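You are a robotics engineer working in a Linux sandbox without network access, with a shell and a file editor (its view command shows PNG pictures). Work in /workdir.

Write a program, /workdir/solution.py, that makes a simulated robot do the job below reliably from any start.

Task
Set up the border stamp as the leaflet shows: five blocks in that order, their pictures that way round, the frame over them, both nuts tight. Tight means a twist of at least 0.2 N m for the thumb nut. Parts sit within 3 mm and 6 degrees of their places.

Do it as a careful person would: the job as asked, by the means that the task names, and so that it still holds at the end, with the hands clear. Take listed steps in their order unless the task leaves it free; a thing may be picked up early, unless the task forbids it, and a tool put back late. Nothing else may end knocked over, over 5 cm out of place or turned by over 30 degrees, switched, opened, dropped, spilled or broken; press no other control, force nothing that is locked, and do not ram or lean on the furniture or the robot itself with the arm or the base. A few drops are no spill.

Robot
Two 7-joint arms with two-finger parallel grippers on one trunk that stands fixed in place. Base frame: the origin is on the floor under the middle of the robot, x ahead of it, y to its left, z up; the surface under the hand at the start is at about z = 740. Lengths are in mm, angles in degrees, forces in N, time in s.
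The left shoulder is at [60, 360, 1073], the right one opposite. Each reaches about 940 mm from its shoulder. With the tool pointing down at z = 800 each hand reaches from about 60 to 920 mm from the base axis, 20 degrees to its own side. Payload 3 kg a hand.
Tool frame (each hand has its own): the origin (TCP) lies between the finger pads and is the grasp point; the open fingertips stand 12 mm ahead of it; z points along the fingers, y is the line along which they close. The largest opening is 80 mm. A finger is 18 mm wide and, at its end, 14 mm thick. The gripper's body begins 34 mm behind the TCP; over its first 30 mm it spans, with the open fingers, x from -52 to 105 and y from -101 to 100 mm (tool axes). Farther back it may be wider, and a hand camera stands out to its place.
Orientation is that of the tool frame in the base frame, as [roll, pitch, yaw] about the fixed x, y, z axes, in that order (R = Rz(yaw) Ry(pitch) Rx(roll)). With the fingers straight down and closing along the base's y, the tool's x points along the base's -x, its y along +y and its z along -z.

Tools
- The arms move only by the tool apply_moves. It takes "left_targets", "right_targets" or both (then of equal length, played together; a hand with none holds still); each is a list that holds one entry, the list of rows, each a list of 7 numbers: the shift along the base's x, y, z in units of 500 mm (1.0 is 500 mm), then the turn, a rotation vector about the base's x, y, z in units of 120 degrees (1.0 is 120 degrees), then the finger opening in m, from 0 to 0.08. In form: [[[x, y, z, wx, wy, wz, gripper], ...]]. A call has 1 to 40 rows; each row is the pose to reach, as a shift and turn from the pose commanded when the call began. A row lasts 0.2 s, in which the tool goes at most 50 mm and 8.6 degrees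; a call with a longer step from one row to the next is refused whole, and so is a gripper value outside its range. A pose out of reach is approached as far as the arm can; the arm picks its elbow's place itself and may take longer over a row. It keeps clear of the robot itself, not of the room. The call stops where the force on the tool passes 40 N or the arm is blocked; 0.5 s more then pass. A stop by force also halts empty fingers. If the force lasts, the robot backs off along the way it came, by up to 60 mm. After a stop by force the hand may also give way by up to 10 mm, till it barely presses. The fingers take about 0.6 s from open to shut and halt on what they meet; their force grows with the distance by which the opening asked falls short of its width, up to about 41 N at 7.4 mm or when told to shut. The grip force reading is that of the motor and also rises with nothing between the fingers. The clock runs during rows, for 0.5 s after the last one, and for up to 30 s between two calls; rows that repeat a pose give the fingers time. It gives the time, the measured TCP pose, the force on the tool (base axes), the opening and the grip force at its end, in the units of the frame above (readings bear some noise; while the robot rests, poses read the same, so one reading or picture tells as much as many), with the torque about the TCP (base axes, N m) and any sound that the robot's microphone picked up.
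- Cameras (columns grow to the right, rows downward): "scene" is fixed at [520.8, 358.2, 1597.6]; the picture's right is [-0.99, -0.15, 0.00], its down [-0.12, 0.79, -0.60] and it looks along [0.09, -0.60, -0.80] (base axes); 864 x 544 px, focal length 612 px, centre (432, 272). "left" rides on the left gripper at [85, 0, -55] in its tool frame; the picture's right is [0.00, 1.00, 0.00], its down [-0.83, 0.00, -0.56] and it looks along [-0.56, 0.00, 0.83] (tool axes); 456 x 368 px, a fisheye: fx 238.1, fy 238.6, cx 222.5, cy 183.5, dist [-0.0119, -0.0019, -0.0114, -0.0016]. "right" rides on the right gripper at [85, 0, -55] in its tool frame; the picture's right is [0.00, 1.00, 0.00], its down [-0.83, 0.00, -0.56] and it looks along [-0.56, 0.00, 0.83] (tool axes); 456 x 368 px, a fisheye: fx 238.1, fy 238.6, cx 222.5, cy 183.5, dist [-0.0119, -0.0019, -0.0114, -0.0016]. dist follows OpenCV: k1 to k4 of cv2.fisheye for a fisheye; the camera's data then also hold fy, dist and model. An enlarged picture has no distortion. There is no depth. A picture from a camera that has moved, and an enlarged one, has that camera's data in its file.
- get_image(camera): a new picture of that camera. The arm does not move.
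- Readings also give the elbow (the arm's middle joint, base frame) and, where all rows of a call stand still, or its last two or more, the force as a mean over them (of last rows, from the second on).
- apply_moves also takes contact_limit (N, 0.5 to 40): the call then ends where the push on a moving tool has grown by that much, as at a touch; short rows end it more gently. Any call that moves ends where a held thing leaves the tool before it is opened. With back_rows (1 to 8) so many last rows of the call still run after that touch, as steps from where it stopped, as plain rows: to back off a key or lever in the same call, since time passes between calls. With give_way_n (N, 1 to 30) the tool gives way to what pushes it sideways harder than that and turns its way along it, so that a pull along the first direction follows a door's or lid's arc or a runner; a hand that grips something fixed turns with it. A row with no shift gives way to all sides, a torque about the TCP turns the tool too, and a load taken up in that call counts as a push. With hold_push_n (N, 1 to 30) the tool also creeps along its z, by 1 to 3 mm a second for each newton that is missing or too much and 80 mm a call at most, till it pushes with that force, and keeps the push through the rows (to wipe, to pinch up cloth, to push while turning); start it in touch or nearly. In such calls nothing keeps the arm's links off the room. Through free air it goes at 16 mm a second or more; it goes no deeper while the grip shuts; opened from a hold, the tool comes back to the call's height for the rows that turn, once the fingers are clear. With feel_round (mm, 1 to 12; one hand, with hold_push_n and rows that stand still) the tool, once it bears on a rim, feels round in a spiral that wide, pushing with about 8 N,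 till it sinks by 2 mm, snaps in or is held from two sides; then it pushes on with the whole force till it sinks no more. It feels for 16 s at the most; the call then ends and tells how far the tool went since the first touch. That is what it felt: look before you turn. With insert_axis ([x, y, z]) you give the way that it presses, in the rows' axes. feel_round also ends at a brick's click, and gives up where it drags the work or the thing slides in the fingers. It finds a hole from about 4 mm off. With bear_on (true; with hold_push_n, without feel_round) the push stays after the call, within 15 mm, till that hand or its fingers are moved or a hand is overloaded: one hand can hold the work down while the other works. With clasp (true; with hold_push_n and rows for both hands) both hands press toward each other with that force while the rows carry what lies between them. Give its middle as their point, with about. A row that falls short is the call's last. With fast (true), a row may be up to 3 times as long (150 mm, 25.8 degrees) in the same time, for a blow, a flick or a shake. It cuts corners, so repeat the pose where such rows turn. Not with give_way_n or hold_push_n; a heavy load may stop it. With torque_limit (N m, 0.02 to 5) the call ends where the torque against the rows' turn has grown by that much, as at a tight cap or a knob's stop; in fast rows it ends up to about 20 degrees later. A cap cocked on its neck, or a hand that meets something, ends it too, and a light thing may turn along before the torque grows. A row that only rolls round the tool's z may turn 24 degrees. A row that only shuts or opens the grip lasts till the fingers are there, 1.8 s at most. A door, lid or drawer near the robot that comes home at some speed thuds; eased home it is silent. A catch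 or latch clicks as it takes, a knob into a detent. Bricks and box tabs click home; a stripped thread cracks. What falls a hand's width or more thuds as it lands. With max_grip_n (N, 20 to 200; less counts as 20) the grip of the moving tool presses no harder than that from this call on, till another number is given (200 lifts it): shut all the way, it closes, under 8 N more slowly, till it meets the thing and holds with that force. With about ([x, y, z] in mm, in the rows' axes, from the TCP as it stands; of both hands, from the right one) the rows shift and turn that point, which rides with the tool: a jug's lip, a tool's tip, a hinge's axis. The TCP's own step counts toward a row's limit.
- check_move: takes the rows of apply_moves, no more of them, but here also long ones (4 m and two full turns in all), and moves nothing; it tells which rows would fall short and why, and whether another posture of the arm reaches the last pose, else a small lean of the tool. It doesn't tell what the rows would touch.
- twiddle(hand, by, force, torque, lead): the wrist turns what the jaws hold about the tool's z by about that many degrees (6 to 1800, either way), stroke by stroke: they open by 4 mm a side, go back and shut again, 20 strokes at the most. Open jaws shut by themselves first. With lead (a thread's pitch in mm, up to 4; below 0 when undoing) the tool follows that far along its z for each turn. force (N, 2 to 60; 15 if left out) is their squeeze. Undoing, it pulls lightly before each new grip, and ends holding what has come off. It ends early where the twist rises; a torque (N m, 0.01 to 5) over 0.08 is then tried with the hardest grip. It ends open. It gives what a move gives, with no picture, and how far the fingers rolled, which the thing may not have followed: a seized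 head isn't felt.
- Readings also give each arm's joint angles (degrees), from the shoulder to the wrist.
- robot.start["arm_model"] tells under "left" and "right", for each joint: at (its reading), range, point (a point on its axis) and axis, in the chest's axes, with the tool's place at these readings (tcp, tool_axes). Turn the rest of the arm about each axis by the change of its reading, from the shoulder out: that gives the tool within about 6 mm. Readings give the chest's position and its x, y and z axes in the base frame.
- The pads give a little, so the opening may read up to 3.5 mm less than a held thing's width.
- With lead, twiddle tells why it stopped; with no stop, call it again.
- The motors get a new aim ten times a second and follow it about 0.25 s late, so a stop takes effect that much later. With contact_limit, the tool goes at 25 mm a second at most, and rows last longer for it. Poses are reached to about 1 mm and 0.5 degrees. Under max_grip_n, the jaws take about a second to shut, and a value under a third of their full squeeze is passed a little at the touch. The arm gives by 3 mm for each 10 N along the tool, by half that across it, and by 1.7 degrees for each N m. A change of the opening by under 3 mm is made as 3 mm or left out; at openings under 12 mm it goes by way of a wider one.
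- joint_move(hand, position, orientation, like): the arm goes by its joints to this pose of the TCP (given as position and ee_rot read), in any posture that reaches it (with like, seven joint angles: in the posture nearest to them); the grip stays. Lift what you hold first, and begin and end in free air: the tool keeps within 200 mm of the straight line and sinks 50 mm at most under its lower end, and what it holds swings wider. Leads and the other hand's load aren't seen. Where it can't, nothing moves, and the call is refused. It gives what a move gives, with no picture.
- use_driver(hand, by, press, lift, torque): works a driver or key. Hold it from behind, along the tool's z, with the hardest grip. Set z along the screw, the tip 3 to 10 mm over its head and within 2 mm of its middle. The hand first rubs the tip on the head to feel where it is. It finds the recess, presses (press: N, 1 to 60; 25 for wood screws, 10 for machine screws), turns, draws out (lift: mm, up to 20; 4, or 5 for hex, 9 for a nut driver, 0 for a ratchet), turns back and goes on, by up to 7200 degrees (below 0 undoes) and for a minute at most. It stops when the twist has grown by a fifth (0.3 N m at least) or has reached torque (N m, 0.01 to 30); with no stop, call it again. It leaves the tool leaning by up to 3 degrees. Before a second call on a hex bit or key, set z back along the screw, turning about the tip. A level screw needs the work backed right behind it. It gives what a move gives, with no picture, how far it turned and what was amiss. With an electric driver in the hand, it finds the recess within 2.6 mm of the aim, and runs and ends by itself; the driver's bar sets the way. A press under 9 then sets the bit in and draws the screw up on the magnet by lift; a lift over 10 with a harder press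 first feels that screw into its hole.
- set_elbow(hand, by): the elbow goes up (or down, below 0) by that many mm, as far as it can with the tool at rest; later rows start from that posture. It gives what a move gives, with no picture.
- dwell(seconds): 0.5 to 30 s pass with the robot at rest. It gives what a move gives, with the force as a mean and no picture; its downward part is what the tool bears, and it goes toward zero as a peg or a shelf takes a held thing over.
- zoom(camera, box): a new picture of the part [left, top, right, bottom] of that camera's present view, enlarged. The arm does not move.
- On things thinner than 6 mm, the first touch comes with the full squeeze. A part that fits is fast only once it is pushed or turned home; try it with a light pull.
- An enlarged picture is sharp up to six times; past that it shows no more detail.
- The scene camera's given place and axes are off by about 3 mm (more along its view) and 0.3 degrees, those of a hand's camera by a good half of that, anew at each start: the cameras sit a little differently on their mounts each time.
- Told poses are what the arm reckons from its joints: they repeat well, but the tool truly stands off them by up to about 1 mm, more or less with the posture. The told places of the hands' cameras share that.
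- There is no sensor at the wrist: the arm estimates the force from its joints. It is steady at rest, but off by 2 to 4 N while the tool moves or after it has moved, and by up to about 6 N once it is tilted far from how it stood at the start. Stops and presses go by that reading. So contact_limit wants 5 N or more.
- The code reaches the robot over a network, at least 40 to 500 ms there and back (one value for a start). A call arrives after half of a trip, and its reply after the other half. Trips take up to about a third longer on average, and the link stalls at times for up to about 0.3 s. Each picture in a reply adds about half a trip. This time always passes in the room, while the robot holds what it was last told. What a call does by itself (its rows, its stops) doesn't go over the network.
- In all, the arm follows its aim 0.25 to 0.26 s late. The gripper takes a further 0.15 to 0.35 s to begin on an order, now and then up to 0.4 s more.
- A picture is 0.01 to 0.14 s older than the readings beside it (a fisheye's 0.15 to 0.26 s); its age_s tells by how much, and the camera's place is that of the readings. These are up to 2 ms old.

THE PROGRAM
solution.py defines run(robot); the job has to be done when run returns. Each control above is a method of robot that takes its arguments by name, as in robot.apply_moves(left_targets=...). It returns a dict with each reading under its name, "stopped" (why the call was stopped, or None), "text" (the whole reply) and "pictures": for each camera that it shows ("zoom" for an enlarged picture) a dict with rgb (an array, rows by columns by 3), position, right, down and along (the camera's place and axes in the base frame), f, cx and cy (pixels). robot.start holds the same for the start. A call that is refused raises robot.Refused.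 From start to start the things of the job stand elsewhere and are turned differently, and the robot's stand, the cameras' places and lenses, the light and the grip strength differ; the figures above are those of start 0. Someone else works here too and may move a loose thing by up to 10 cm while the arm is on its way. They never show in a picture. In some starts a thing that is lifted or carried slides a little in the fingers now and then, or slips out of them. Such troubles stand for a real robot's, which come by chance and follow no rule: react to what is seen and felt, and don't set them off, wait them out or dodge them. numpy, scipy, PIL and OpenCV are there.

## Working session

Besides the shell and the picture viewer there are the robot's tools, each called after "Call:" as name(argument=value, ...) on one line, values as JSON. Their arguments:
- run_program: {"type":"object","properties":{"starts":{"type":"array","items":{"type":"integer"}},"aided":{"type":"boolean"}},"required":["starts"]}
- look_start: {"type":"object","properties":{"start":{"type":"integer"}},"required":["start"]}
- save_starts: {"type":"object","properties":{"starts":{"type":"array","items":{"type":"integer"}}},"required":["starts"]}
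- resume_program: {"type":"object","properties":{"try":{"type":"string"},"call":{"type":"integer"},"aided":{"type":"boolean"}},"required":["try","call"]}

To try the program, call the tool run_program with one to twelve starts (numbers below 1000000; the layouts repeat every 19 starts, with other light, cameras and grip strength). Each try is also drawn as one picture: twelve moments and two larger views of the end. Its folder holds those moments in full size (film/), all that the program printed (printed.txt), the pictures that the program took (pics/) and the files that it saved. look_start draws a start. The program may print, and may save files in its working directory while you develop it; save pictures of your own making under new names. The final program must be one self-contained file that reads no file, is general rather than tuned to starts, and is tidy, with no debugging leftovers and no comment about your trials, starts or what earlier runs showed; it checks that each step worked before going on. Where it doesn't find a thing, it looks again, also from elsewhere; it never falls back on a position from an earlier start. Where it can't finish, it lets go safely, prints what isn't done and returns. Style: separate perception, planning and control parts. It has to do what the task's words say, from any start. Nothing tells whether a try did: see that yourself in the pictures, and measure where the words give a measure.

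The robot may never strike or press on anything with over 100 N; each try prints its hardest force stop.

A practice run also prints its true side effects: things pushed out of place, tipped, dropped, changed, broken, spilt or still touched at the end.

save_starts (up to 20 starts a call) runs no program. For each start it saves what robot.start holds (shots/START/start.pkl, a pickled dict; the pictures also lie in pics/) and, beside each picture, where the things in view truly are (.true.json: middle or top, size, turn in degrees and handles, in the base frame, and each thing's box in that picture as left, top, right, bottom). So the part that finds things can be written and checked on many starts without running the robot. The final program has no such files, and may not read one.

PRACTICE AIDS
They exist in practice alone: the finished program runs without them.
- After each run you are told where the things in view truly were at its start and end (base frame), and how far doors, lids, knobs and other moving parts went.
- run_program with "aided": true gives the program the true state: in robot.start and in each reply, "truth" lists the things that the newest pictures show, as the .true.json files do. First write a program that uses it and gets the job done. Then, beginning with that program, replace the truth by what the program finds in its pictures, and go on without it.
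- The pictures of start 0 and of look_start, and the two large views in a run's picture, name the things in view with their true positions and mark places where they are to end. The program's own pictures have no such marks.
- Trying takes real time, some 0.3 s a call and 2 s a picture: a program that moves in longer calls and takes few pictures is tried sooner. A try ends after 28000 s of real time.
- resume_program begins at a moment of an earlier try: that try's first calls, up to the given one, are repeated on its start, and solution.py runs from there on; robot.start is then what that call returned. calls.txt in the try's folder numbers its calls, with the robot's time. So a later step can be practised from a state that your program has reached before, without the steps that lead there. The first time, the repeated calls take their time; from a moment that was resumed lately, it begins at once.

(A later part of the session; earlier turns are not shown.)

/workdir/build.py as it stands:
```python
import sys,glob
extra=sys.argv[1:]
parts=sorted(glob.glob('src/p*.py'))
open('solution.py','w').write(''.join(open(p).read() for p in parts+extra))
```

```bash
cd /workdir && cat src/p8_task.py
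```

```text
# ======================================================================================
# Perception: taking the cameras round to look
# ======================================================================================

class Unfinished(Exception):
    """The job cannot be carried on."""


class Lookout:
    """Finds things with the hands' cameras and notes in the scene where they are."""

    FIRST_SPOTS = [(620, -180), (620, 40), (620, -400), (760, -180), (480, -180)]
    WIDE_SPOTS = [(-250, 0), (-20, 10), (230, 0)]  # on the table, in the holder's frame
    MORE_SPOTS = [(-250, -190), (0, -190), (250, -190), (-120, 110), (120, 110), (-430, -40), (400, -40)]
    CLOSE, WIDE = 165.0, 300.0                     # the camera's distance

    def __init__(self, robot, scene, mover):
        self.robot, self.scene, self.mover = robot, scene, mover

    def _aim(self, point, distance, without=(), sides=None, **options):
        """Brings a hand's camera to bear on a point; returns that hand, or None if neither can."""
        obstacles = self.scene.obstacles(without)
        sides = sides or (("left", "right") if point[1] > 250 else ("right", "left"))
        for hand in (self.mover.hands[side] for side in sides):
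            pose = plan_view(hand.arm, hand.pose, point, distance, obstacles, **options)
            if pose is not None:
                self.mover.use(hand.side)
                self.mover.travel(pose)
                return hand
        return None

    def _wide_views(self, points, **options):
        for point in points:
            hand = self._aim(point, self.WIDE, elevation=78, **options)
            if hand is not None:
                yield hand.look()

    def _on_table(self, spots):
        return [carry(self.scene.holder, (x, y, TABLE_Z - HOLDER_Z)) for x, y in spots]

    def _zoom(self, point, field, part=None):
        return self.mover.hand.zoom(point, field, self.scene.screens(without=[part]))

    def _fit_holder(self, view, guess, reaches, place_spread, tilt_spread):
        outline = holder_outline(self.scene.empty_pockets())
        return fit_outline([view], outline, guess, reaches, place_spread, tilt_spread, 20.0)

    def _view_holder(self, side, yaws):
        """A picture of the whole holder and the fit to it, or None. Its pockets may mislead a single fit."""
        holder = self.scene.holder
        if not self._aim(holder[:3, 3], 175, sides=[side], elevation=65, yaws=yaws):
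            return None
        view = self._zoom(holder[:3, 3], 240)
        fit = max((self._fit_holder(view, holder @ shift(x), (9, 6, 4, 2, 1, 0.5, 0.5), 20, 1)
                   for x in range(-26, 27, 13)), key=lambda fit: fit.support)
        return (view, fit) if fit.support > 0.6 else None

    def find_holder(self):
        """Finds the holder: by its own looks or, once the frame covers it, by the frame."""
        scene = self.scene
        scene.holder_sure = (scene.frame is not None and scene.frame.seated and self._find_holder_by_frame()
                             or self._find_bare_holder())
        if not scene.holder_sure:
            raise Mishap("the holder is not to be seen")

    def _find_holder_by_frame(self):
        scene, frame = self.scene, self.scene.frame
        self.find(frame)
        on_holder = abs(frame.pose[2, 3] - HOLDER_Z) < 4 and tilt_of(frame.pose) < 3
        if on_holder:
            scene.note_holder(frame.turned_like(frame.pose, scene.holder))
        return on_holder

    def _find_bare_holder(self):
        views = []
        for view in self._wide_views([np.r_[spot, TABLE_Z] for spot in self.FIRST_SPOTS]):
            views.append(view)
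            guess = spot_holder(views)
            if guess is None:
                continue
            self.scene.note_holder(guess)
            if not self.mover.hands["right"].camera.calibrated:
                if self.calibrate("right"):
                    return True
            elif seen := self._view_holder("right", range(-30, 31, 15)):
                self.scene.note_holder(seen[1].pose)
                return True
        return False

    def calibrate(self, side):
        """Finds where a hand's camera truly sits, from views of the holder; tells whether it did."""
        scene, camera = self.scene, self.mover.hands[side].camera
        first = not any(hand.camera.calibrated for hand in self.mover.hands.values())
        turns = ([0, -15], [-60, -45], [90, 75], [150, 135]) if first else (range(-120, 0, 15), range(-30, 60, 15))
        seen = [seen for seen in (self._view_holder(side, yaws) for yaws in turns) if seen is not None]
        if len(seen) < (3 if first else 1):
            return False
        views, fits = zip(*seen)
        found = camera_offset(views, fits, None if first else scene.holder[:3, 3])
        if found is not None:
            camera.offset, camera.calibrated = camera.offset + found[0], True
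            if first:
                scene.note_holder(pose_of(fits[-1].pose[:3, :3], found[1]))
        return found is not None

    def read_leaflet(self):
        """Finds the leaflet and makes out the parts that it asks for; returns the wide views taken."""
        scene = self.scene
        views = list(self._wide_views(self._on_table(self.WIDE_SPOTS), yaws=range(-45, 46, 15)))
        for more in itertools.chain([[]], ([view] for view in self._wide_views(self._on_table(self.MORE_SPOTS[::-1])))):
            views += more
            guess = spot_leaflet(views)
            fit = None if guess is None else fit_outline(views, leaflet_outline, guess, (10, 6, 3, 2), 20, 3, 20)
            if fit is not None and fit.support > 0.45:
                scene.leaflet = fit.pose
                row = self._read_top_view()
                if row is not None:
                    scene.list_parts(row)
                    return views
        raise Mishap("the leaflet cannot be read")

    def _read_top_view(self):
        leaflet = self.scene.leaflet
        panel, facing = carry(leaflet, (*LEAFLET_TOP_VIEW, 0)), heading(-leaflet[:3, 2])
        for yaw, distance, elevation in ((0, 200, 45), (20, 180, 55), (-20, 230, 40)):
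            hand = self._aim(panel, distance, elevation=elevation, yaws=[facing + yaw, facing + yaw + 10])
            row = None if hand is None else read_row(hand.zoom(panel, 150), leaflet)
            if row is not None:
                return row
        return None

    def survey(self, views):
        """Looks closely at every part that these views show."""
        for part in self.scene.parts:
            taken = [other.hint for other in self.scene.twins_of(part) if other.hint is not None]
            part.hint = next(iter(self._candidates(part, views, taken)), None)
        for part in sorted((part for part in self.scene.parts if part.hint is not None), key=lambda part: part.hint[1]):
            self.inspect(part, part.hint)

    def _candidates(self, part, views, taken):
        """The places where these views may show the part, the likeliest first."""
        places = list(taken)
        for score, place in sorted(part.spot(views), key=lambda found: -found[0]):
            if score > 0.2 and all(np.linalg.norm((place - other)[:2]) > 25 for other in places):
                places.append(place)
        return places[len(taken):]

    def _recognise(self, part, views, place, spread=20.0):
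        """Fits a part to close views, from the pose where it is expected if that will do; tells if it is there."""
        part.sure = False
        fit = None if part.pose is None else part.refine(views, part.pose, spread)
        afresh = fit is None or fit.support < 0.8
        if afresh:
            fit = part.locate(views, place)
        if fit is None or not self.scene.has_room_for(part, fit.pose):
            return False
        part.oriented = part.reversible or (part.oriented and not afresh)
        part.note(fit.pose, views)
        return True

    def _glance(self, part, spread):
        """Looks from where the hand is whether a part is about where it is expected."""
        return self._recognise(part, [self._zoom(part.place, part.field, part)], part.place, spread)

    def inspect(self, part, place, eyes=None):
        """Looks closely for a part near a place, from other sides than `eyes`; tells whether it is there."""
        eyes, views = [] if eyes is None else eyes, []
        part.sure = False
        while len(views) < 3 and self._aim(place, self.CLOSE, without=[part], earlier=eyes):
            views.append(self._zoom(place, part.field, part))
            eyes.append(views[-1].eye)
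            if not self._recognise(part, views, place) or not part.wants_another_look(views):
                break
            place = part.place
        return part.sure

    def find(self, part):
        """Looks for a part, first where it is thought to be and then all over the table."""
        start = self.scene.holder[:3, 3] if part.hint is None else part.hint
        eyes = []
        if part.hint is not None and any(self.inspect(part, part.hint, eyes) for _ in range(2)):
            return
        part.pose = None
        points = [np.r_[start[:2], TABLE_Z]] + sorted(self._on_table(self.WIDE_SPOTS + self.MORE_SPOTS),
                                                      key=lambda point: np.linalg.norm(point - start))
        for yaws in (range(-180, 180, 15), range(60, 150, 15), range(-135, -45, 15)):
            tried = [other.place for other in self.scene.twins_of(part) if other.sure]
            for view in self._wide_views(points, yaws=yaws):
                for place in self._candidates(part, [view], tried)[:2]:
                    tried.append(place)
                    eyes = []
                    if any(self.inspect(part, place, eyes) for _ in range(2)):
                        return
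        raise Unfinished(f"the {part.name} is nowhere to be seen")

    def approach(self, part, side, ready):
        """Takes a hand to the pose before a grasp, and raises a Mishap if the part has moved meanwhile."""
        before, corners = part.pose, part.boxes().corners().reshape(-1, 3)
        in_sight = self.scene.screens(without=[part]).hide(carry(ready, CAMERA_MOUNT), corners, 15).mean() < 0.35
        if not in_sight:
            self.inspect(part, part.place)
        self.mover.use(side)
        self.mover.travel(ready)
        if in_sight:
            self._glance(part, 0.7)
        if not part.sure:
            raise Mishap(f"the {part.name} is not where it was")
        part.pose = part.turned_like(part.pose, before)
        distance, angle = pose_gap(part.pose @ shift(*part.middle), before @ shift(*part.middle))
        if distance > 4.0 or angle > 8.0:
            raise Mishap(f"the {part.name} lies otherwise than it did")

    def measure_load(self):
        """Sees how the load lies in the fingers; returns by how much that has changed."""
        mover, part, tool = self.mover, self.mover.load, self.mover.hand.pose
        expected = tool @ mover.held
        fit = part.fit_held(mover.hand.zoom(*part.in_hand_field(expected, tool)), tool, expected)
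        if fit.support < 0.7:
            raise Mishap(f"the {part.name} cannot be made out in the fingers")
        part.pose = part.turned_like(fit.pose, expected)
        mover.held = invert(tool) @ part.pose
        return pose_gap(part.pose, expected)

    def measure_seat(self, part):
        """The seat of the load, as it shows from over it. The frame hides the holder from there."""
        scene = self.scene
        if isinstance(part, Nut):
            return shift(*self._stud_offset(part)) @ scene.holder @ part.seat
        if isinstance(part, Block):
            self._measure_holder(carry(scene.holder, POCKET_XS[part.pocket] * X))
        return scene.holder @ part.seat

    def measure_holder_from_beside(self, side):
        """Brings the holder's pose up to date with an empty hand that is turned as it is for seating."""
        self.mover.use(side)
        self.mover.travel(self.scene.holder @ shift(0, -50, 65) @ turn(Z, 180) @ DOWN)
        self._measure_holder(self.scene.holder[:3, 3])

    def _measure_holder(self, point):
        view = self._zoom(point, 170)
        for reaches, spread in (((2, 1, 0.5, 0.5), 2.0), ((9, 6, 4, 2, 1, 0.5, 0.5), 10.0)):
            fit = self._fit_holder(view, self.scene.holder, reaches, spread, 0.2)
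            if fit.support > (0.45 if max(pose_gap(fit.pose, self.scene.holder)) < 1.2 else 0.6):
                self.scene.note_holder(fit.pose)
                return
        self.scene.holder_sure = False
        raise Mishap("the holder cannot be made out")

    def _stud_offset(self, nut):
        tip = self.scene.holder @ shift(nut.seat[0, 3], 0, STUD_HEIGHT)
        view = self.mover.hand.zoom(tip[:3, 3], 50, nut.boxes())
        for reaches, spread in (((2, 1, 0.5, 0.4), 1.0), ((5, 3, 2, 1, 0.5, 0.4), 3.0)):
            fit = fit_outline([view], stud_outline, tip, reaches, spread, 0.1)
            if fit.support > 0.6:
                return (fit.pose - tip)[:3, 3]
        self.scene.holder_sure = False
        raise Mishap("the stud cannot be made out")

    def confirm(self, part):
        """Looks whether a part is in its seat, from where the hand is and, in doubt, from other sides."""
        expected, oriented = part.pose, part.oriented
        if not (self._glance(part, 0.4) and part.is_in_seat(self.scene.holder)):
            part.expect(expected)
            part.oriented = oriented
            self.find(part)
        part.seated = part.is_in_seat(self.scene.holder)

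    def review(self, parts):
        """Looks over the holder from the robot's side whether these parts are still in their seats."""
        holder = self.scene.holder
        facing = heading(holder[:3, 1])
        for part in parts:
            if self._aim(holder[:3, 3], 200, yaws=[facing, facing - 15, facing + 15]):
                self.confirm(part)


# ======================================================================================
# The job
# ======================================================================================

class Job:
    """Brings the parts to their seats in the leaflet's order and tightens the nuts."""

    ATTEMPTS = 14
    PROOF_TORQUE = 0.27  # N m; a nut must be felt to take this much
    FULL_TORQUE = 0.45   # N m; it is then given this much, or what the grip can pass on
    NUT_HOLD = 16.0      # the TCP's height over the underside of a nut on its stud

    def __init__(self, robot):
        self.robot, self.scene = robot, Scene()
        self.mover = Mover(robot, self.scene)
        self.lookout = Lookout(robot, self.scene, self.mover)
        self.planner = Planner(self.scene, {side: hand.arm for side, hand in self.mover.hands.items()})

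    def carry_out(self):
        scene, lookout = self.scene, self.lookout
        self.insist("find the holder", lookout.find_holder)
        views = self.insist("read the leaflet", lookout.read_leaflet)
        self.insist("look over the parts", lookout.survey, views)
        for part in scene.parts:
            if not part.sure and part.seat is not None:
                self.insist(f"find the {part.name}", lookout.find, part)
        scene.share_out_studs()
        self.make_room()
        self.seat_all(scene.blocks_in_row())
        self.seat_all([scene.frame])
        for nut in scene.nuts:
            self.repeat_until(lambda: nut.run_down, f"screw the {nut.name} down", self.fasten, nut)
        for nut in scene.nuts:
            self.repeat_until(lambda: nut.tight, f"tighten the {nut.name}", self.fasten, nut)
        self.insist("look over the stamp", self.check_stamp)

    def insist(self, what, action, *arguments):
        """Repeats an action until it passes without a mishap, and returns what it gives."""
        for _ in range(self.ATTEMPTS // 2):
            try:
                return action(*arguments)
            except (Mishap, self.robot.Refused) as mishap:
                self.recover(mishap)
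        raise Unfinished(f"could not {what}")

    def repeat_until(self, done, what, action, *arguments):
        for _ in range(self.ATTEMPTS):
            if done():
                return
            try:
                action(*arguments)
            except (Mishap, self.robot.Refused) as mishap:
                self.recover(mishap)
        if not done():
            raise Unfinished(f"could not {what}")

    def recover(self, mishap):
        """Frees the hand after a mishap."""
        print(f"Trying again, as {mishap}.")
        mover = self.mover
        for _ in range(self.ATTEMPTS // 2):
            try:
                mover.rise()
                mover.check_load()
                if mover.load is None:
                    return
                self.lay_down(None, mover.hand.width + 15)
            except (Mishap, self.robot.Refused) as again:
                print(f"Trying again, as {again}.")
        if mover.load is not None:
            raise Unfinished(f"could not put the {mover.load.name} down")

    def make_room(self):
        """Lays aside the parts that the hand could not get at once the earlier ones are seated."""
        parts = [part for part in self.scene.parts if part.seat is not None]
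        for k, part in enumerate(parts):
            self.insist(f"lay the {part.name} aside", self.lay_aside_if_need_be, part, parts[:k])

    def lay_aside_if_need_be(self, part, earlier):
        for _ in range(3):
            self.look_around(part)
            step = self.planner.freeing_step(part) if self.planner.would_be_shut_in(part, earlier) else None
            if step is not None:
                self.perform(step)
            if step is None or step.part is part:
                return

    def seat_all(self, parts):
        for _ in range(3):
            for part in parts:
                self.repeat_until(lambda: part.seated, f"seat the {part.name}", self.advance, part)
            self.insist("look over the holder", self.lookout.review, parts)
            if all(part.seated for part in parts):
                return
        raise Unfinished("the parts do not stay in their seats")

    def look_around(self, part):
        """Makes sure of the poses of the holder, of a part and of its neighbours."""
        if not self.scene.holder_sure:
            self.lookout.find_holder()
        if not part.sure:
            self.lookout.find(part)
        for other in self.scene.parts:
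            if not other.sure and other.hint is not None and np.linalg.norm(other.hint - part.place) < 160:
                if other.seated:
                    self.lookout.review([other])
                elif other.seat is not None:
                    self.lookout.find(other)
                elif not self.lookout.inspect(other, other.hint):
                    other.pose = other.hint = None

    def advance(self, part):
        """Takes a part one step nearer to its seat."""
        self.look_around(part)
        missing = [block for block in self.scene.blocks_in_row() if not block.seated]
        if part is self.scene.frame and missing:
            self.advance(missing[0])
            return
        part.seated = part.is_in_seat(self.scene.holder)
        if part.seated:
            return
        if part.threaded:
            part.expect(self.scene.holder @ part.seat)
            self.scene.holder_sure = False
            raise Mishap(f"the {part.name} cannot be made out on its stud")
        step = self.planner.next_step(part)
        if step is None:
            part.sure = False
            self.scene.barred.clear()
            raise Mishap(f"the hand cannot get at the {part.name}")
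        self.perform(step)

    def perform(self, step):
        mover, lookout, part = self.mover, self.lookout, step.part
        if not mover.hands[step.side].camera.calibrated:
            lookout.calibrate(step.side)
        mover.hands[step.side].opening = step.opening
        if part is self.scene.frame and step.rest is None:
            lookout.measure_holder_from_beside(step.side)
        lookout.approach(part, step.side, step.grasp.on(part.pose) @ shift(z=-APPROACH))
        tool = step.grasp.on(part.pose)
        try:
            mover.reach_for(tool)
            mover.pick_up(part, tool @ invert(step.grasp.tool), step.grasp.width)
        except Mishap:
            self.scene.doubt_around(tool[:3, 3])
            self.scene.barred.append(tool)
            raise
        lookout.measure_load()
        if step.rest is None:
            self.insert(part)
        else:
            self.lay_down(step.rest, step.opening)

    def lay_down(self, rest, opening):
        """Puts the load on the table, at the planned pose if that still suits the way it is held."""
        mover, part, side = self.mover, self.mover.load, self.mover.hand.side
        for _ in range(3):
            rest = self.planner.rest_as_held(side, part, mover.held, opening, rest)
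            if rest is None:
                raise Mishap(f"there is no place for the {part.name}")
            mover.travel(shift(z=LIFT) @ rest @ invert(mover.held))
            try:
                if max(self.lookout.measure_load()) < 3.0:
                    break
            except Mishap:
                break
        tool = rest @ invert(mover.held)
        if mover.lower_to(tool, start=6, step=1.5) > 9.0:
            self.scene.barred.append(tool)
            raise Mishap(f"the {part.name} met something above the table")
        mover.let_go(opening)
        part.expect(part.settled(part.pose))

    def insert(self, part):
        """Puts the load into its seat, lets go and looks at the result."""
        mover, lookout, hand = self.mover, self.lookout, self.mover.hand
        for attempt in range(4):
            seat = self.planner.seat_for(hand.side, part, mover.held, self.scene.fixtures())
            if seat is None:
                raise Mishap(f"the {part.name} cannot be seated as it lies in the fingers")
            standoff = shift(z=part.standoff) @ seat
            mover.travel(shift(z=35) @ standoff @ invert(mover.held))
            if max(lookout.measure_load()) > 4.0:
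                continue
            hover = standoff @ invert(mover.held)
            if hand.ease_to(hover, step=5) > 3.0:
                mover.rise()
                continue
            hand.settle(hover)
            mover.check_load()
            lookout.measure_load()
            seat = part.turned_like(lookout.measure_seat(part), seat)
            tool = seat @ invert(mover.held)
            high = mover.lower_to(tool, start=part.entry + 4)
            if 2.5 < high < part.entry + 2.5 and attempt:
                hand.feel_for_hole(2.0)
                mover.check_load()
                high = hand.pose[2, 3] - tool[2, 3]
            if high < 2.5:
                mover.let_go(part.width + 12)
                part.expect(seat)
                lookout.confirm(part)
                return
            hand.glide(shift(z=part.entry + 15) @ hand.pose, step=8)
            mover.check_load()
        self.scene.holder_sure = False
        raise Mishap(f"the {part.name} does not go into its seat")

    def fasten(self, nut):
        """Takes a nut one step on: onto its stud, down the thread, or to its full twist."""
        if not (nut.seated and nut.sure):
            self.advance(nut)
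            return
        mover, scene = self.mover, self.scene
        hand = mover.use("right")
        hand.opening = nut.width + 15
        grasp = shift(z=self.NUT_HOLD) @ turn(Z, heading(-scene.holder[:3, 0])) @ DOWN
        self.lookout.approach(nut, "right", shift(*nut.pose[:3, 3] + APPROACH * Z) @ grasp)
        mover.reach_for(shift(*nut.pose[:3, 3]) @ grasp)
        nut.sure = False
        if nut.run_down:
            mover.grip(nut, nut.width)
            resists = hand.meets_torque(self.PROOF_TORQUE, 100)
            if resists:
                hand.meets_torque(self.FULL_TORQUE, 45)
        else:
            resists = hand.screw_down(360 * max(nut.gap_to_frame(), 0.0) / STUD_PITCH + 180)
        height = max(hand.pose[2, 3] - self.NUT_HOLD, HOLDER_Z + FRAME_SIZE[2])
        nut.expect(shift(*hand.pose[:2, 3], height))
        mover.let_go(nut.width + 15)
        self.lookout.find(nut)
        nut.seated = nut.is_in_seat(scene.holder)
        nut.threaded |= nut.seated and nut.gap_to_frame() < 4.0
        down = nut.seated and nut.gap_to_frame() < (2.0 if resists else 0.3)
        nut.run_down, nut.tight = down, down and resists and nut.run_down

    def check_stamp(self):
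        """Sees that the blocks and the frame are still in their seats, wherever the holder has crept to."""
        self.lookout.find_holder()
        self.lookout.review(self.scene.blocks_in_row() + [self.scene.frame])

    def stand_clear(self):
        """Lets go of what is still held, as low as can be, and takes the hands away."""
        mover = self.mover
        try:
            if mover.load is not None:
                mover.hand.ease_to(shift(z=TABLE_Z - mover.hand.pose[2, 3]) @ mover.hand.pose, push=5)
                mover.let_go(mover.hand.width + 15)
            mover.rise()
            mover.park()
        except (Mishap, self.robot.Refused) as mishap:
            print(f"The hand stays where it is, as {mishap}.")

    def left_to_do(self):
        if not self.scene.parts:
            return ["no part is set up"]
        return ([f"the {part.name} is not in its place" for part in self.scene.parts
                 if part.seat is not None and not part.seated]
                + [f"the {nut.name} is not tight" for nut in self.scene.nuts if not nut.tight])


def run(robot):
    job = Job(robot)
    try:
        job.carry_out()
    except Unfinished as reason:
        print(f"Giving up: {reason}.")
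    job.stand_clear()
    left = job.left_to_do()
    print("Not done: " + "; ".join(left) + "." if left else "The stamp is set up and both nuts are tight.")
```

```bash
cd /workdir && python3 build.py dev/base.py dev/trace.py && cat dev/trace.py | head -70
```

```text
import traceback
_LOG=None;_R=None
def log(*a):
    print(f'[{_R.n} p{_R.pics} t{_R.last["time_s"]:.0f}]',*a,file=_LOG)
def _terr(part):
    key=part.name.split()[0] if isinstance(part,Block) else 'thumb' if isinstance(part,Nut) else 'clamp'
    ts=[t for k,v in _R.truth.items() if k.startswith(key) for t in v]
    if not ts or part.pose is None: return ''
    c=carry(part.pose,part.middle+(0.6*Z if isinstance(part,Block) else 0));t=min(ts,key=lambda t:np.linalg.norm(c-t['centre']))
    return f"err{(c-t['centre']).round(1)} yaw{t['yaw'] if key=='thumb' else wrap(heading(part.pose[:3,0])-t['yaw']):.0f} tilt{tilt_of(part.pose):.0f}/{t['tilt']}"
def _wrap(cls,name,after=None,before=None):
    f=getattr(cls,name)
    def g(self,*a,**k):
        if before: before(self,*a,**k)
        r=f(self,*a,**k)
        if after: after(self,r,*a,**k)
        return r
    setattr(cls,name,g)
_sup=[]
for _c in (Block,Nut,Frame):
    _wrap(_c,'refine',lambda s,r,*a:_sup.append(f'r{r.support:.2f}'))
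    _wrap(_c,'fit_held',lambda s,r,*a:_sup.append(f'h{r.support:.2f}'))
    _wrap(_c,'locate',lambda s,r,*a:_sup.append('l-' if r is None else f'l{r.support:.2f}'))
def _s():
    t=' '.join(_sup);_sup.clear();return t
_wrap(Lookout,'_recognise',lambda s,r,part,views,place,*a:log(' see',part.name,len(views),_s(),*((part.place.round(),_terr(part),'' if part.oriented else 'unoriented') if r else ('NOT at',place.round()))))
_wrap(Lookout,'measure_load',lambda s,r:log(' load',_s(),np.round(r,1),_terr(s.mover.load),'w',s.mover.hand.width))
_wrap(Lookout,'_fit_holder',lambda s,r,*a,**k:_sup.append(f'{r.support:.2f}'))
for _n in('_view_holder','_measure_holder','find_holder'): _wrap(Lookout,_n,lambda s,r,*a,_n=_n:log(' ',_n,_s(),s.scene.holder[:3,3].round(1),f'{heading(s.scene.holder[:3,0]):.1f}',[(t['centre'][:2],t['yaw']) for t in _R.truth.get('stamp holder',[])]))
_wrap(Lookout,'_stud_offset',lambda s,r,n:log(' stud',r.round(1)))
_wrap(Lookout,'calibrate',lambda s,r,side:log('calib',side,r,s.mover.hands[side].camera.offset))
_wrap(Lookout,'_read_top_view',lambda s,r:log('leaflet',s.scene.leaflet[:3,3].round(),f'{heading(s.scene.leaflet[:3,0]):.0f}',r and [(c,round(lopsidedness(m),2)) for c,m in r]))
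_wrap(Mover,'lower_to',lambda s,r,*a,**k:log(f' lowered {r:.1f}'))
_wrap(Mover,'pick_up',lambda s,r,*a:log(' picked w',s.hand.width))
_wrap(Hand,'feel_for_hole',lambda s,r,*a:log(' feel',[l for l in _R.last['text'].split('\n') if not l.startswith(('left','right','chest','truth','time'))][:4]))
_wrap(Hand,'meets_torque',lambda s,r,*a:log(' proof',a,r,stance_of(s.pose).round(1),'grip',_R.last['right_finger_force']))
_wrap(Lookout,'review',before=lambda s,p:log('REVIEW'))
_wrap(Hand,'screw_down',lambda s,r,*a:log(' twiddle',round(a[0]),r,stance_of(s.pose).round(1),[l for l in _R.last['text'].split('\n') if not l.startswith(('left','right','chest','truth','time'))][:4]))
def _dump(job,tag):
    d=dict(holder=job.scene.holder,held=job.mover.held if job.mover.load else None,leaflet=job.scene.leaflet,parts=[(type(p).__name__,dict(p.__dict__)) for p in job.scene.parts],offsets={k:h.camera.offset for k,h in job.mover.hands.items()},start={k:v for k,v in job.robot.start.items() if k not in('pictures',)})
    pickle.dump(d,open(f'scene_{tag}.pkl','wb'))
_wrap(Job,'make_room',before=lambda s:_dump(s,'survey'))
_wrap(Job,'recover',before=lambda s,m:(log('MISHAP',m),_dump(s,_R.n)))
_wrap(Job,'perform',before=lambda s,st:log('STEP',st.part.name,st.side,f'lean{lean_of(st.part.pose@st.grasp.tool):.0f} w{st.grasp.width:.0f} skew{st.grasp.skew:.0f} open{st.opening:.0f}','seat' if st.rest is None else f'rest{carry(st.rest,st.part.middle).round()} tilt{tilt_of(st.rest):.0f}'))
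_run=run
def run(robot):
    global _LOG,_R
    _LOG=open('out.txt','w',buffering=1);_R=Spy(robot);_R.last=robot.start;t0=time.time()
    try: _run(_R)
    except Exception: traceback.print_exc(file=sys.stdout)
    pickle.dump(_R.meta,open('meta.pkl','wb'))
    log('END',f'real {time.time()-t0:.0f}s')
```

Call:
run_program(starts=[58,59,61,63,64,67,69,71,72,73,74,75], aided=true)

```text
start 58: the program ran to its end; ended at 1036 s after 499 calls; force stops 0; side effects: none; picture: runs/030_start58/film.png
truly, at the start (base frame, mm): orange carrot block middle [837.0, -269.0, 760.0], turned -80.0 degrees; yellow flower block middle [752.0, 126.0, 767.0], turned 140.0 degrees; pink rabbit block middle [779.0, -362.0, 767.0], turned -46.0 degrees; blue egg block middle [791.0, -160.0, 767.0], turned -170.0 degrees; red heart block middle [806.0, 105.0, 767.0], turned 153.0 degrees; clamp frame middle [616.0, -149.0, 759.0], turned -90.0 degrees; thumb nut middle [642.0, 101.0, 754.0], turned 1.0 degrees; thumb nut middle [572.0, -422.0, 751.0], turned 164.0 degrees; green star block middle [703.0, -329.0, 767.0], turned -90.0 degrees; stamp holder middle [698.0, -149.0, 779.0], turned -90.0 degrees
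truly, at the end (base frame, mm): orange carrot block middle [700.0, -97.0, 805.0], turned -91.0 degrees; yellow flower block middle [700.0, -123.0, 805.0], turned 90.0 degrees; pink rabbit block middle [700.0, -150.0, 805.0], turned -90.0 degrees; blue egg block middle [700.0, -176.0, 805.0], turned -90.0 degrees; red heart block middle [700.0, -201.0, 805.0], turned -90.0 degrees; clamp frame middle [700.0, -149.0, 795.0], turned -90.0 degrees; thumb nut middle [700.0, -49.0, 805.0], turned 59.0 degrees; thumb nut middle [700.0, -249.0, 805.0], turned -155.0 degrees; green star block middle [704.0, -329.0, 767.0], turned -90.0 degrees
Trying again, as the red block cannot be made out in the fingers.
Trying again, as the red block met something above the table.
The stamp is set up and both nuts are tight.

start 59: the program ran to its end; ended at 884 s after 407 calls; force stops 0; side effects: none; picture: runs/030_start59/film.png
truly, at the start (base frame, mm): orange carrot block middle [787.0, -337.0, 767.0], turned -179.0 degrees; yellow flower block middle [799.0, -181.0, 767.0], turned -65.0 degrees; pink rabbit block middle [776.0, -227.0, 767.0], turned -147.0 degrees; blue egg block middle [810.0, -28.0, 767.0], turned -176.0 degrees; red heart block middle [743.0, 21.0, 767.0], turned 45.0 degrees; clamp frame middle [616.0, -149.0, 759.0], turned -90.0 degrees; thumb nut middle [611.0, 154.0, 754.0], turned 81.0 degrees; thumb nut middle [833.0, -253.0, 747.0], turned 39.0 degrees; green star block middle [703.0, -329.0, 767.0], turned -90.0 degrees; stamp holder middle [698.0, -149.0, 779.0], turned -90.0 degrees; stamp kit board middle [698.0, -149.0, 763.0], turned -90.0 degrees
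truly, at the end (base frame, mm): orange carrot block middle [699.0, -98.0, 805.0], turned -90.0 degrees; yellow flower block middle [698.0, -124.0, 805.0], turned -90.0 degrees; pink rabbit block middle [698.0, -150.0, 805.0], turned -90.0 degrees; blue egg block middle [698.0, -176.0, 805.0], turned -90.0 degrees; red heart block middle [698.0, -202.0, 805.0], turned -91.0 degrees; clamp frame middle [699.0, -150.0, 795.0], turned -90.0 degrees; thumb nut middle [699.0, -50.0, 805.0], turned 152.0 degrees; thumb nut middle [698.0, -250.0, 805.0], turned 117.0 degrees; green star block middle [703.0, -329.0, 767.0], turned -90.0 degrees
The stamp is set up and both nuts are tight.

start 61: the program ran to its end; ended at 1089 s after 512 calls; force stops 0; side effects: none; picture: runs/030_start61/film.png
truly, at the start (base frame, mm): orange carrot block middle [712.0, -325.0, 767.0], turned 47.0 degrees; yellow flower block middle [715.0, 120.0, 767.0], turned -44.0 degrees; pink rabbit block middle [544.0, -439.0, 767.0], turned -117.0 degrees; blue egg block middle [746.0, -87.0, 767.0], turned 88.0 degrees; red heart block middle [809.0, -148.0, 751.0], turned 151.0 degrees; clamp frame middle [566.0, -199.0, 759.0], turned -90.0 degrees; thumb nut middle [578.0, 8.0, 754.0], turned -111.0 degrees; thumb nut middle [597.0, -442.0, 754.0], turned 159.0 degrees; green star block middle [653.0, -379.0, 767.0], turned -90.0 degrees; stamp holder middle [648.0, -199.0, 779.0], turned -90.0 degrees; stamp kit board middle [648.0, -199.0, 763.0], turned -90.0 degrees; stamp leaflet middle [931.0, -180.0, 873.0], turned -85.0 degrees
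truly, at the end (base frame, mm): orange carrot block middle [649.0, -148.0, 805.0], turned -90.0 degrees; yellow flower block middle [649.0, -173.0, 805.0], turned -90.0 degrees; pink rabbit block middle [649.0, -200.0, 805.0], turned -90.0 degrees; blue egg block middle [649.0, -226.0, 805.0], turned -90.0 degrees; red heart block middle [649.0, -252.0, 805.0], turned -90.0 degrees; clamp frame middle [648.0, -200.0, 795.0], turned 90.0 degrees; thumb nut middle [649.0, -100.0, 805.0], turned -131.0 degrees; thumb nut middle [649.0, -300.0, 805.0], turned -176.0 degrees; green star block middle [653.0, -379.0, 767.0], turned -90.0 degrees; stamp holder middle [649.0, -200.0, 779.0], turned -90.0 degrees
Trying again, as the red block lies otherwise than it did.
The stamp is set up and both nuts are tight.

start 63: the program ran to its end; ended at 1092 s after 528 calls; force stops 0; side effects: none; picture: runs/030_start63/film.png
truly, at the start (base frame, mm): orange carrot block middle [785.0, -435.0, 767.0], turned 71.0 degrees; yellow flower block middle [791.0, -110.0, 767.0], turned 171.0 degrees; pink rabbit block middle [712.0, -430.0, 767.0], turned 18.0 degrees; blue egg block middle [729.0, 57.0, 767.0], turned -131.0 degrees; red heart block middle [772.0, -14.0, 767.0], turned 82.0 degrees; clamp frame middle [616.0, -199.0, 759.0], turned -90.0 degrees; thumb nut middle [597.0, -16.0, 754.0], turned -38.0 degrees; thumb nut middle [652.0, -515.0, 754.0], turned 169.0 degrees; green star block middle [703.0, -379.0, 767.0], turned -90.0 degrees; stamp holder middle [698.0, -199.0, 779.0], turned -90.0 degrees
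truly, at the end (base frame, mm): orange carrot block middle [700.0, -148.0, 805.0], turned -90.0 degrees; yellow flower block middle [700.0, -173.0, 805.0], turned 89.0 degrees; pink rabbit block middle [699.0, -199.0, 805.0], turned -90.0 degrees; blue egg block middle [699.0, -225.0, 805.0], turned -90.0 degrees; red heart block middle [699.0, -251.0, 805.0], turned -90.0 degrees; clamp frame middle [700.0, -200.0, 795.0], turned 90.0 degrees; thumb nut middle [700.0, -99.0, 805.0], turned 17.0 degrees; thumb nut middle [699.0, -299.0, 805.0], turned -126.0 degrees; green star block middle [704.0, -379.0, 767.0], turned -90.0 degrees
Trying again, as the frame has slipped out of the fingers.
Trying again, as the pink block has slipped out of the fingers.
Trying again, as the red block has slipped out of the fingers.
Trying again, as the red block lies otherwise than it did.
The stamp is set up and both nuts are tight.

start 64: the program ran to its end; ended at 988 s after 442 calls; force stops 0; side effects: none; picture: runs/030_start64/film.png
truly, at the start (base frame, mm): orange carrot block middle [739.0, -386.0, 767.0], turned 150.0 degrees; yellow flower block middle [630.0, 42.0, 767.0], turned 160.0 degrees; pink rabbit block middle [586.0, -405.0, 767.0], turned 23.0 degrees; blue egg block middle [787.0, -57.0, 760.0], turned 156.0 degrees; red heart block middle [681.0, 201.0, 763.0], turned 154.0 degrees; clamp frame middle [566.0, -149.0, 759.0], turned -90.0 degrees; thumb nut middle [555.0, 145.0, 754.0], turned 157.0 degrees; thumb nut middle [704.0, -306.0, 754.0], turned 133.0 degrees; green star block middle [653.0, -329.0, 767.0], turned -90.0 degrees; stamp holder middle [648.0, -149.0, 779.0], turned -90.0 degrees; stamp kit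 board middle [648.0, -149.0, 763.0], turned -90.0 degrees
truly, at the end (base frame, mm): orange carrot block middle [648.0, -98.0, 805.0], turned -90.0 degrees; yellow flower block middle [648.0, -124.0, 805.0], turned 90.0 degrees; pink rabbit block middle [649.0, -150.0, 805.0], turned -90.0 degrees; blue egg block middle [649.0, -176.0, 805.0], turned -90.0 degrees; red heart block middle [648.0, -201.0, 805.0], turned -90.0 degrees; clamp frame middle [649.0, -149.0, 795.0], turned -90.0 degrees; thumb nut middle [648.0, -50.0, 805.0], turned -151.0 degrees; thumb nut middle [648.0, -250.0, 805.0], turned -148.0 degrees; green star block middle [653.0, -329.0, 767.0], turned -90.0 degrees
Trying again, as the right nut is not where it was.
The stamp is set up and both nuts are tight.

start 67: the program ran to its end; ended at 1022 s after 501 calls; force stops 0; side effects: none; picture: runs/030_start67/film.png
truly, at the start (base frame, mm): orange carrot block middle [741.0, -418.0, 767.0], turned -152.0 degrees; yellow flower block middle [798.0, -183.0, 767.0], turned 2.0 degrees; pink rabbit block middle [762.0, -236.0, 767.0], turned 124.0 degrees; blue egg block middle [849.0, 33.0, 751.0], turned 36.0 degrees; red heart block middle [752.0, -178.0, 767.0], turned 56.0 degrees; clamp frame middle [616.0, -149.0, 759.0], turned -90.0 degrees; thumb nut middle [646.0, 130.0, 754.0], turned 47.0 degrees; thumb nut middle [702.0, -488.0, 748.0], turned 0.0 degrees; green star block middle [703.0, -329.0, 767.0], turned -90.0 degrees; stamp holder middle [698.0, -149.0, 779.0], turned -90.0 degrees; stamp kit board middle [698.0, -149.0, 763.0], turned -90.0 degrees
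truly, at the end (base frame, mm): orange carrot block middle [699.0, -97.0, 805.0], turned -90.0 degrees; yellow flower block middle [698.0, -123.0, 805.0], turned 90.0 degrees; pink rabbit block middle [698.0, -149.0, 805.0], turned -90.0 degrees; blue egg block middle [699.0, -175.0, 805.0], turned -89.0 degrees; red heart block middle [699.0, -201.0, 805.0], turned -90.0 degrees; clamp frame middle [699.0, -149.0, 795.0], turned -90.0 degrees; thumb nut middle [698.0, -49.0, 805.0], turned 77.0 degrees; thumb nut middle [698.0, -249.0, 805.0], turned -53.0 degrees; green star block middle [703.0, -329.0, 767.0], turned -90.0 degrees
Trying again, as the blue block has slipped out of the fingers.
Trying again, as the blue block lies otherwise than it did.
The stamp is set up and both nuts are tight.

start 69: the program ran to its end; ended at 936 s after 461 calls; force stops 0; side effects: none; picture: runs/030_start69/film.png
truly, at the start (base frame, mm): orange carrot block middle [745.0, -323.0, 767.0], turned 171.0 degrees; yellow flower block middle [785.0, 0.0, 760.0], turned 162.0 degrees; pink rabbit block middle [488.0, -394.0, 752.0], turned 67.0 degrees; blue egg block middle [728.0, -155.0, 767.0], turned -121.0 degrees; red heart block middle [712.0, -40.0, 767.0], turned -136.0 degrees; clamp frame middle [566.0, -249.0, 759.0], turned -90.0 degrees; thumb nut middle [617.0, -56.0, 754.0], turned -142.0 degrees; thumb nut middle [606.0, -402.0, 754.0], turned 171.0 degrees; green star block middle [653.0, -429.0, 767.0], turned -90.0 degrees; stamp holder middle [648.0, -249.0, 779.0], turned -90.0 degrees; stamp kit board middle [648.0, -249.0, 763.0], turned -90.0 degrees
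truly, at the end (base frame, mm): orange carrot block middle [651.0, -198.0, 805.0], turned -90.0 degrees; yellow flower block middle [651.0, -223.0, 805.0], turned -91.0 degrees; pink rabbit block middle [650.0, -249.0, 805.0], turned -91.0 degrees; blue egg block middle [650.0, -276.0, 805.0], turned -90.0 degrees; red heart block middle [650.0, -301.0, 805.0], turned -90.0 degrees; clamp frame middle [651.0, -250.0, 795.0], turned 89.0 degrees; thumb nut middle [651.0, -150.0, 805.0], turned -151.0 degrees; thumb nut middle [650.0, -350.0, 805.0], turned -149.0 degrees; green star block middle [655.0, -429.0, 767.0], turned -90.0 degrees; stamp holder middle [650.0, -250.0, 779.0], turned -90.0 degrees; stamp kit board middle [650.0, -249.0, 763.0], turned -90.0 degrees
The stamp is set up and both nuts are tight.

start 71: the program ran to its end; ended at 1195 s after 472 calls; force stops 0; side effects: none; picture: runs/030_start71/film.png
truly, at the start (base frame, mm): orange carrot block middle [618.0, -471.0, 767.0], turned 177.0 degrees; yellow flower block middle [654.0, 198.0, 760.0], turned 99.0 degrees; pink rabbit block middle [643.0, -390.0, 767.0], turned -32.0 degrees; blue egg block middle [740.0, -103.0, 767.0], turned 69.0 degrees; red heart block middle [807.0, 130.0, 752.0], turned 100.0 degrees; clamp frame middle [566.0, -149.0, 759.0], turned -90.0 degrees; thumb nut middle [597.0, 114.0, 754.0], turned 41.0 degrees; thumb nut middle [529.0, -362.0, 754.0], turned 137.0 degrees; green star block middle [653.0, -329.0, 767.0], turned -90.0 degrees; stamp holder middle [648.0, -149.0, 779.0], turned -90.0 degrees; stamp kit board middle [648.0, -149.0, 763.0], turned -90.0 degrees
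truly, at the end (base frame, mm): orange carrot block middle [648.0, -98.0, 805.0], turned -90.0 degrees; yellow flower block middle [648.0, -124.0, 805.0], turned 90.0 degrees; pink rabbit block middle [648.0, -149.0, 805.0], turned -90.0 degrees; blue egg block middle [648.0, -175.0, 805.0], turned -90.0 degrees; red heart block middle [647.0, -201.0, 805.0], turned -90.0 degrees; clamp frame middle [647.0, -149.0, 795.0], turned -91.0 degrees; thumb nut middle [648.0, -50.0, 805.0], turned 60.0 degrees; thumb nut middle [647.0, -250.0, 805.0], turned 180.0 degrees; green star block middle [652.0, -329.0, 767.0], turned -90.0 degrees
The stamp is set up and both nuts are tight.

start 72: the program ran to its end; ended at 1099 s after 497 calls; force stops 0; side effects: none; picture: runs/030_start72/film.png
truly, at the start (base frame, mm): orange carrot block middle [598.0, -414.0, 767.0], turned 178.0 degrees; yellow flower block middle [813.0, -148.0, 752.0], turned -91.0 degrees; pink rabbit block middle [779.0, -458.0, 764.0], turned -46.0 degrees; blue egg block middle [726.0, -63.0, 767.0], turned 161.0 degrees; red heart block middle [657.0, 94.0, 767.0], turned 72.0 degrees; clamp frame middle [566.0, -199.0, 759.0], turned -90.0 degrees; thumb nut middle [616.0, -41.0, 754.0], turned -80.0 degrees; thumb nut middle [706.0, -525.0, 754.0], turned 16.0 degrees; green star block middle [653.0, -379.0, 767.0], turned -90.0 degrees; stamp holder middle [648.0, -199.0, 779.0], turned -90.0 degrees; stamp kit board middle [648.0, -199.0, 763.0], turned -90.0 degrees
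truly, at the end (base frame, mm): orange carrot block middle [649.0, -148.0, 805.0], turned -90.0 degrees; yellow flower block middle [649.0, -173.0, 805.0], turned -90.0 degrees; pink rabbit block middle [649.0, -200.0, 805.0], turned -90.0 degrees; blue egg block middle [649.0, -226.0, 805.0], turned -90.0 degrees; red heart block middle [649.0, -251.0, 805.0], turned -90.0 degrees; clamp frame middle [649.0, -200.0, 795.0], turned 90.0 degrees; thumb nut middle [649.0, -99.0, 805.0], turned -152.0 degrees; thumb nut middle [649.0, -299.0, 805.0], turned 54.0 degrees; green star block middle [654.0, -379.0, 767.0], turned -90.0 degrees; stamp holder middle [649.0, -199.0, 779.0], turned -90.0 degrees
The stamp is set up and both nuts are tight.

start 73: the program ran to its end; ended at 1096 s after 483 calls; force stops 0; side effects: none; picture: runs/030_start73/film.png
truly, at the start (base frame, mm): orange carrot block middle [845.0, -271.0, 761.0], turned -91.0 degrees; yellow flower block middle [691.0, 106.0, 767.0], turned -84.0 degrees; pink rabbit block middle [748.0, -400.0, 767.0], turned -38.0 degrees; blue egg block middle [768.0, 117.0, 767.0], turned 158.0 degrees; red heart block middle [800.0, -99.0, 767.0], turned -16.0 degrees; clamp frame middle [616.0, -199.0, 759.0], turned -90.0 degrees; thumb nut middle [633.0, 10.0, 754.0], turned 71.0 degrees; thumb nut middle [775.0, -310.0, 754.0], turned 119.0 degrees; green star block middle [703.0, -379.0, 767.0], turned -90.0 degrees; stamp holder middle [698.0, -199.0, 779.0], turned -90.0 degrees; stamp kit board middle [698.0, -199.0, 763.0], turned -90.0 degrees
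truly, at the end (base frame, mm): orange carrot block middle [699.0, -148.0, 805.0], turned -90.0 degrees; yellow flower block middle [699.0, -174.0, 805.0], turned -90.0 degrees; pink rabbit block middle [698.0, -200.0, 805.0], turned -90.0 degrees; blue egg block middle [698.0, -226.0, 805.0], turned -90.0 degrees; red heart block middle [698.0, -251.0, 805.0], turned -90.0 degrees; clamp frame middle [699.0, -199.0, 795.0], turned -90.0 degrees; thumb nut middle [699.0, -99.0, 805.0], turned 61.0 degrees; thumb nut middle [698.0, -299.0, 805.0], turned 39.0 degrees; green star block middle [703.0, -379.0, 767.0], turned -90.0 degrees
Trying again, as the orange block lies otherwise than it did.
Trying again, as the red block lies otherwise than it did.
Trying again, as the red block lies otherwise than it did.
The stamp is set up and both nuts are tight.

start 74: the program ran to its end; ended at 1070 s after 477 calls; force stops 0; side effects: none; picture: runs/030_start74/film.png
truly, at the start (base frame, mm): orange carrot block middle [761.0, -349.0, 767.0], turned -72.0 degrees; yellow flower block middle [850.0, -148.0, 751.0], turned -21.0 degrees; pink rabbit block middle [656.0, -412.0, 767.0], turned -127.0 degrees; blue egg block middle [743.0, 84.0, 767.0], turned 131.0 degrees; red heart block middle [754.0, -110.0, 767.0], turned 14.0 degrees; clamp frame middle [616.0, -149.0, 759.0], turned -90.0 degrees; thumb nut middle [636.0, 57.0, 754.0], turned 29.0 degrees; thumb nut middle [746.0, -255.0, 754.0], turned -179.0 degrees; green star block middle [703.0, -329.0, 767.0], turned -90.0 degrees; stamp holder middle [698.0, -149.0, 779.0], turned -90.0 degrees; stamp kit board middle [698.0, -149.0, 763.0], turned -90.0 degrees
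truly, at the end (base frame, mm): orange carrot block middle [698.0, -98.0, 805.0], turned -90.0 degrees; yellow flower block middle [698.0, -124.0, 805.0], turned 90.0 degrees; pink rabbit block middle [698.0, -149.0, 805.0], turned -90.0 degrees; blue egg block middle [698.0, -175.0, 805.0], turned -90.0 degrees; red heart block middle [698.0, -201.0, 805.0], turned -90.0 degrees; clamp frame middle [698.0, -148.0, 795.0], turned -90.0 degrees; thumb nut middle [698.0, -49.0, 805.0], turned 99.0 degrees; thumb nut middle [698.0, -249.0, 805.0], turned -111.0 degrees; green star block middle [703.0, -329.0, 767.0], turned -90.0 degrees
The stamp is set up and both nuts are tight.

start 75: the program ran to its end; ended at 1045 s after 508 calls; force stops 0; side effects: none; picture: runs/030_start75/film.png
truly, at the start (base frame, mm): orange carrot block middle [834.0, -226.0, 763.0], turned -75.0 degrees; yellow flower block middle [836.0, -103.0, 760.0], turned 34.0 degrees; pink rabbit block middle [765.0, -257.0, 767.0], turned 73.0 degrees; blue egg block middle [852.0, 86.0, 751.0], turned -48.0 degrees; red heart block middle [786.0, -146.0, 767.0], turned 84.0 degrees; clamp frame middle [616.0, -149.0, 759.0], turned -90.0 degrees; thumb nut middle [607.0, 7.0, 754.0], turned -123.0 degrees; thumb nut middle [659.0, -372.0, 754.0], turned -103.0 degrees; stamp holder middle [698.0, -149.0, 779.0], turned -90.0 degrees; stamp kit board middle [698.0, -149.0, 763.0], turned -90.0 degrees; green star block middle [703.0, -329.0, 767.0], turned -90.0 degrees; stamp leaflet middle [995.0, -82.0, 873.0], turned -98.0 degrees
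truly, at the end (base frame, mm): orange carrot block middle [699.0, -98.0, 805.0], turned -90.0 degrees; yellow flower block middle [699.0, -124.0, 805.0], turned 90.0 degrees; pink rabbit block middle [699.0, -150.0, 805.0], turned -90.0 degrees; blue egg block middle [699.0, -176.0, 805.0], turned -90.0 degrees; red heart block middle [699.0, -201.0, 805.0], turned -90.0 degrees; clamp frame middle [699.0, -150.0, 795.0], turned -90.0 degrees; thumb nut middle [698.0, -50.0, 805.0], turned -63.0 degrees; thumb nut middle [699.0, -250.0, 805.0], turned -56.0 degrees; green star block middle [703.0, -329.0, 767.0], turned -90.0 degrees
The stamp is set up and both nuts are tight.
```

```bash
cd /workdir && rm -rf dev/src_030 && cp -r src dev/src_030 && grep -n -B8 -A14 "MISHAP the red block cannot" runs/030_start58/out.txt | cut -c1-170; echo; grep -n -B5 -A3 "MISHAP" runs/030_start73/out.txt | cut -c1-170
```

```text
73-[202 p54 t319]  picked w 19.5
74-[203 p55 t319]  load h0.95 [1.9 0.2] err[-0.7  1.3 -1.3] yaw0 tilt0/0 w 19.5
75-[205 p56 t321]  load h0.95 [0.3 0. ] err[-1.6  0.5 -0.5] yaw0 tilt0/0 w 19.5
76-[210 p56 t330]  lowered -0.7
77-[216 p57 t345]  see red block 1 r1.00 [517.  99. 759.] err[ 0.7 -0.8 -0.4] yaw0 tilt0/0 
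78-[216 p57 t345] STEP red block right lean0 w20 skew0 open35 seat
79-[218 p58 t347]  see red block 1 r0.98 [516. 100. 759.] err[ 0.3 -0.  -0.4] yaw0 tilt0/0 
80-[225 p58 t358]  picked w 18.8
81:[226 p59 t358] MISHAP the red block cannot be made out in the fingers
82-[230 p60 t367]  lowered 20.9
83-[233 p61 t371]  load h0.59 h0.57 h0.99 [20.2  0.1] err[ 0.9 -0.2  0.3] yaw-1 tilt0/5 w 18.8
84-[235 p62 t374]  load h0.99 [0.7 0. ] err[ 1.9 -0.8 -1. ] yaw-0 tilt0/6 w 18.8
85-[240 p62 t382]  lowered 0.2
86-[245 p63 t389]  see red block 1 r1.00 [514. 102. 760.] err[0.3 0.1 0.2] yaw0 tilt0/0 
87-[245 p63 t389] STEP red block right lean0 w20 skew0 open35 seat
88-[247 p64 t390]  see red block 1 r1.00 [514. 102. 759.] err[0.4 0.1 0. ] yaw0 tilt0/0 
89-[254 p64 t402]  picked w 19.5
90-[255 p65 t402]  load h1.00 [1.4 0.3] err[ 0.9  0.4 -0.7] yaw-0 tilt0/0 w 19.5
91-[258 p66 t409]  load h0.95 [0.7 0. ] err[ 0.9 -0.1 -1.5] yaw-0 tilt0/0 w 19.5
92-[263 p67 t415]  load h0.97 [0.6 0. ] err[ 1.5 -1.  -1.3] yaw-0 tilt0/0 w 19.5
93-[264 p68 t415]   _measure_holder 0.93 [ 699.2 -148.8  792.8] -90.0 [([698.0, -148.0], -90.0)]
94-[269 p68 t423]  lowered -0.9
95-[272 p69 t426]  see red block 1 r0.92 [ 699. -201.  804.] err[ 1.1 -0.8 -0.5] yaw0 tilt0/0 

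32-[78 p29 t144]  load h0.90 [0.6 0.3] err[-0.7 -0.3 -0.1] yaw0 tilt0/1 w 43.2
33-[83 p29 t155]  lowered -0.1
34-[87 p30 t160]  see frame 1 r1.00 [ 463. -150.  743.] err[-0.2  0.3 -0.1] yaw1 tilt0/0 
35-[87 p30 t160] STEP orange block right lean18 w20 skew0 open35 rest[ 513. -250.  763.] tilt20
36-[89 p31 t166]  see orange block 1 r0.94 [ 515. -249.  753.] err[ 0.4 -0.4  0.5] yaw-0 tilt98/98 
37:[89 p31 t166] MISHAP the orange block lies otherwise than it did
38-[90 p31 t168] STEP orange block right lean18 w20 skew0 open35 rest[ 513. -250.  763.] tilt20
39-[92 p32 t170]  see orange block 1 r0.97 [ 515. -249.  753.] err[ 0.4 -0.3  0.5] yaw0 tilt98/98 
40-[99 p32 t183]  picked w 19.2
--
85-[229 p62 t396]   _measure_holder 0.96 [ 697.6 -198.5  792.8] -89.7 [([698.0, -198.0], -90.0)]
86-[234 p62 t405]  lowered -0.3
87-[237 p63 t409]  see blue block 1 r1.00 [ 698. -225.  804.] err[-0.  -0.5 -0.5] yaw0 tilt0/0 
88-[237 p63 t409] STEP red block right lean10 w20 skew0 open35 seat
89-[239 p64 t414]  see red block 1 r0.00 l0.84 [765. -61. 768.] err[ 8.1 -4.5  1.8] yaw0 tilt24/0 unoriented
90:[239 p64 t414] MISHAP the red block lies otherwise than it did
91-[240 p64 t417] STEP red block right lean5 w20 skew0 open35 rest[511.  50. 759.] tilt0
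92-[243 p65 t425]  see red block 1 r0.63 l1.00 [756. -57. 767.] err[-0.9 -0.3  0.2] yaw1 tilt0/0 
93:[243 p65 t425] MISHAP the red block lies otherwise than it did
94-[244 p65 t428] STEP red block right lean10 w20 skew0 open35 rest[511.  50. 759.] tilt0
95-[246 p66 t432]  see red block 1 r1.00 [757. -58. 767.] err[-0.3 -1.   0.3] yaw1 tilt0/0 
96-[253 p66 t445]  picked w 19.5
```

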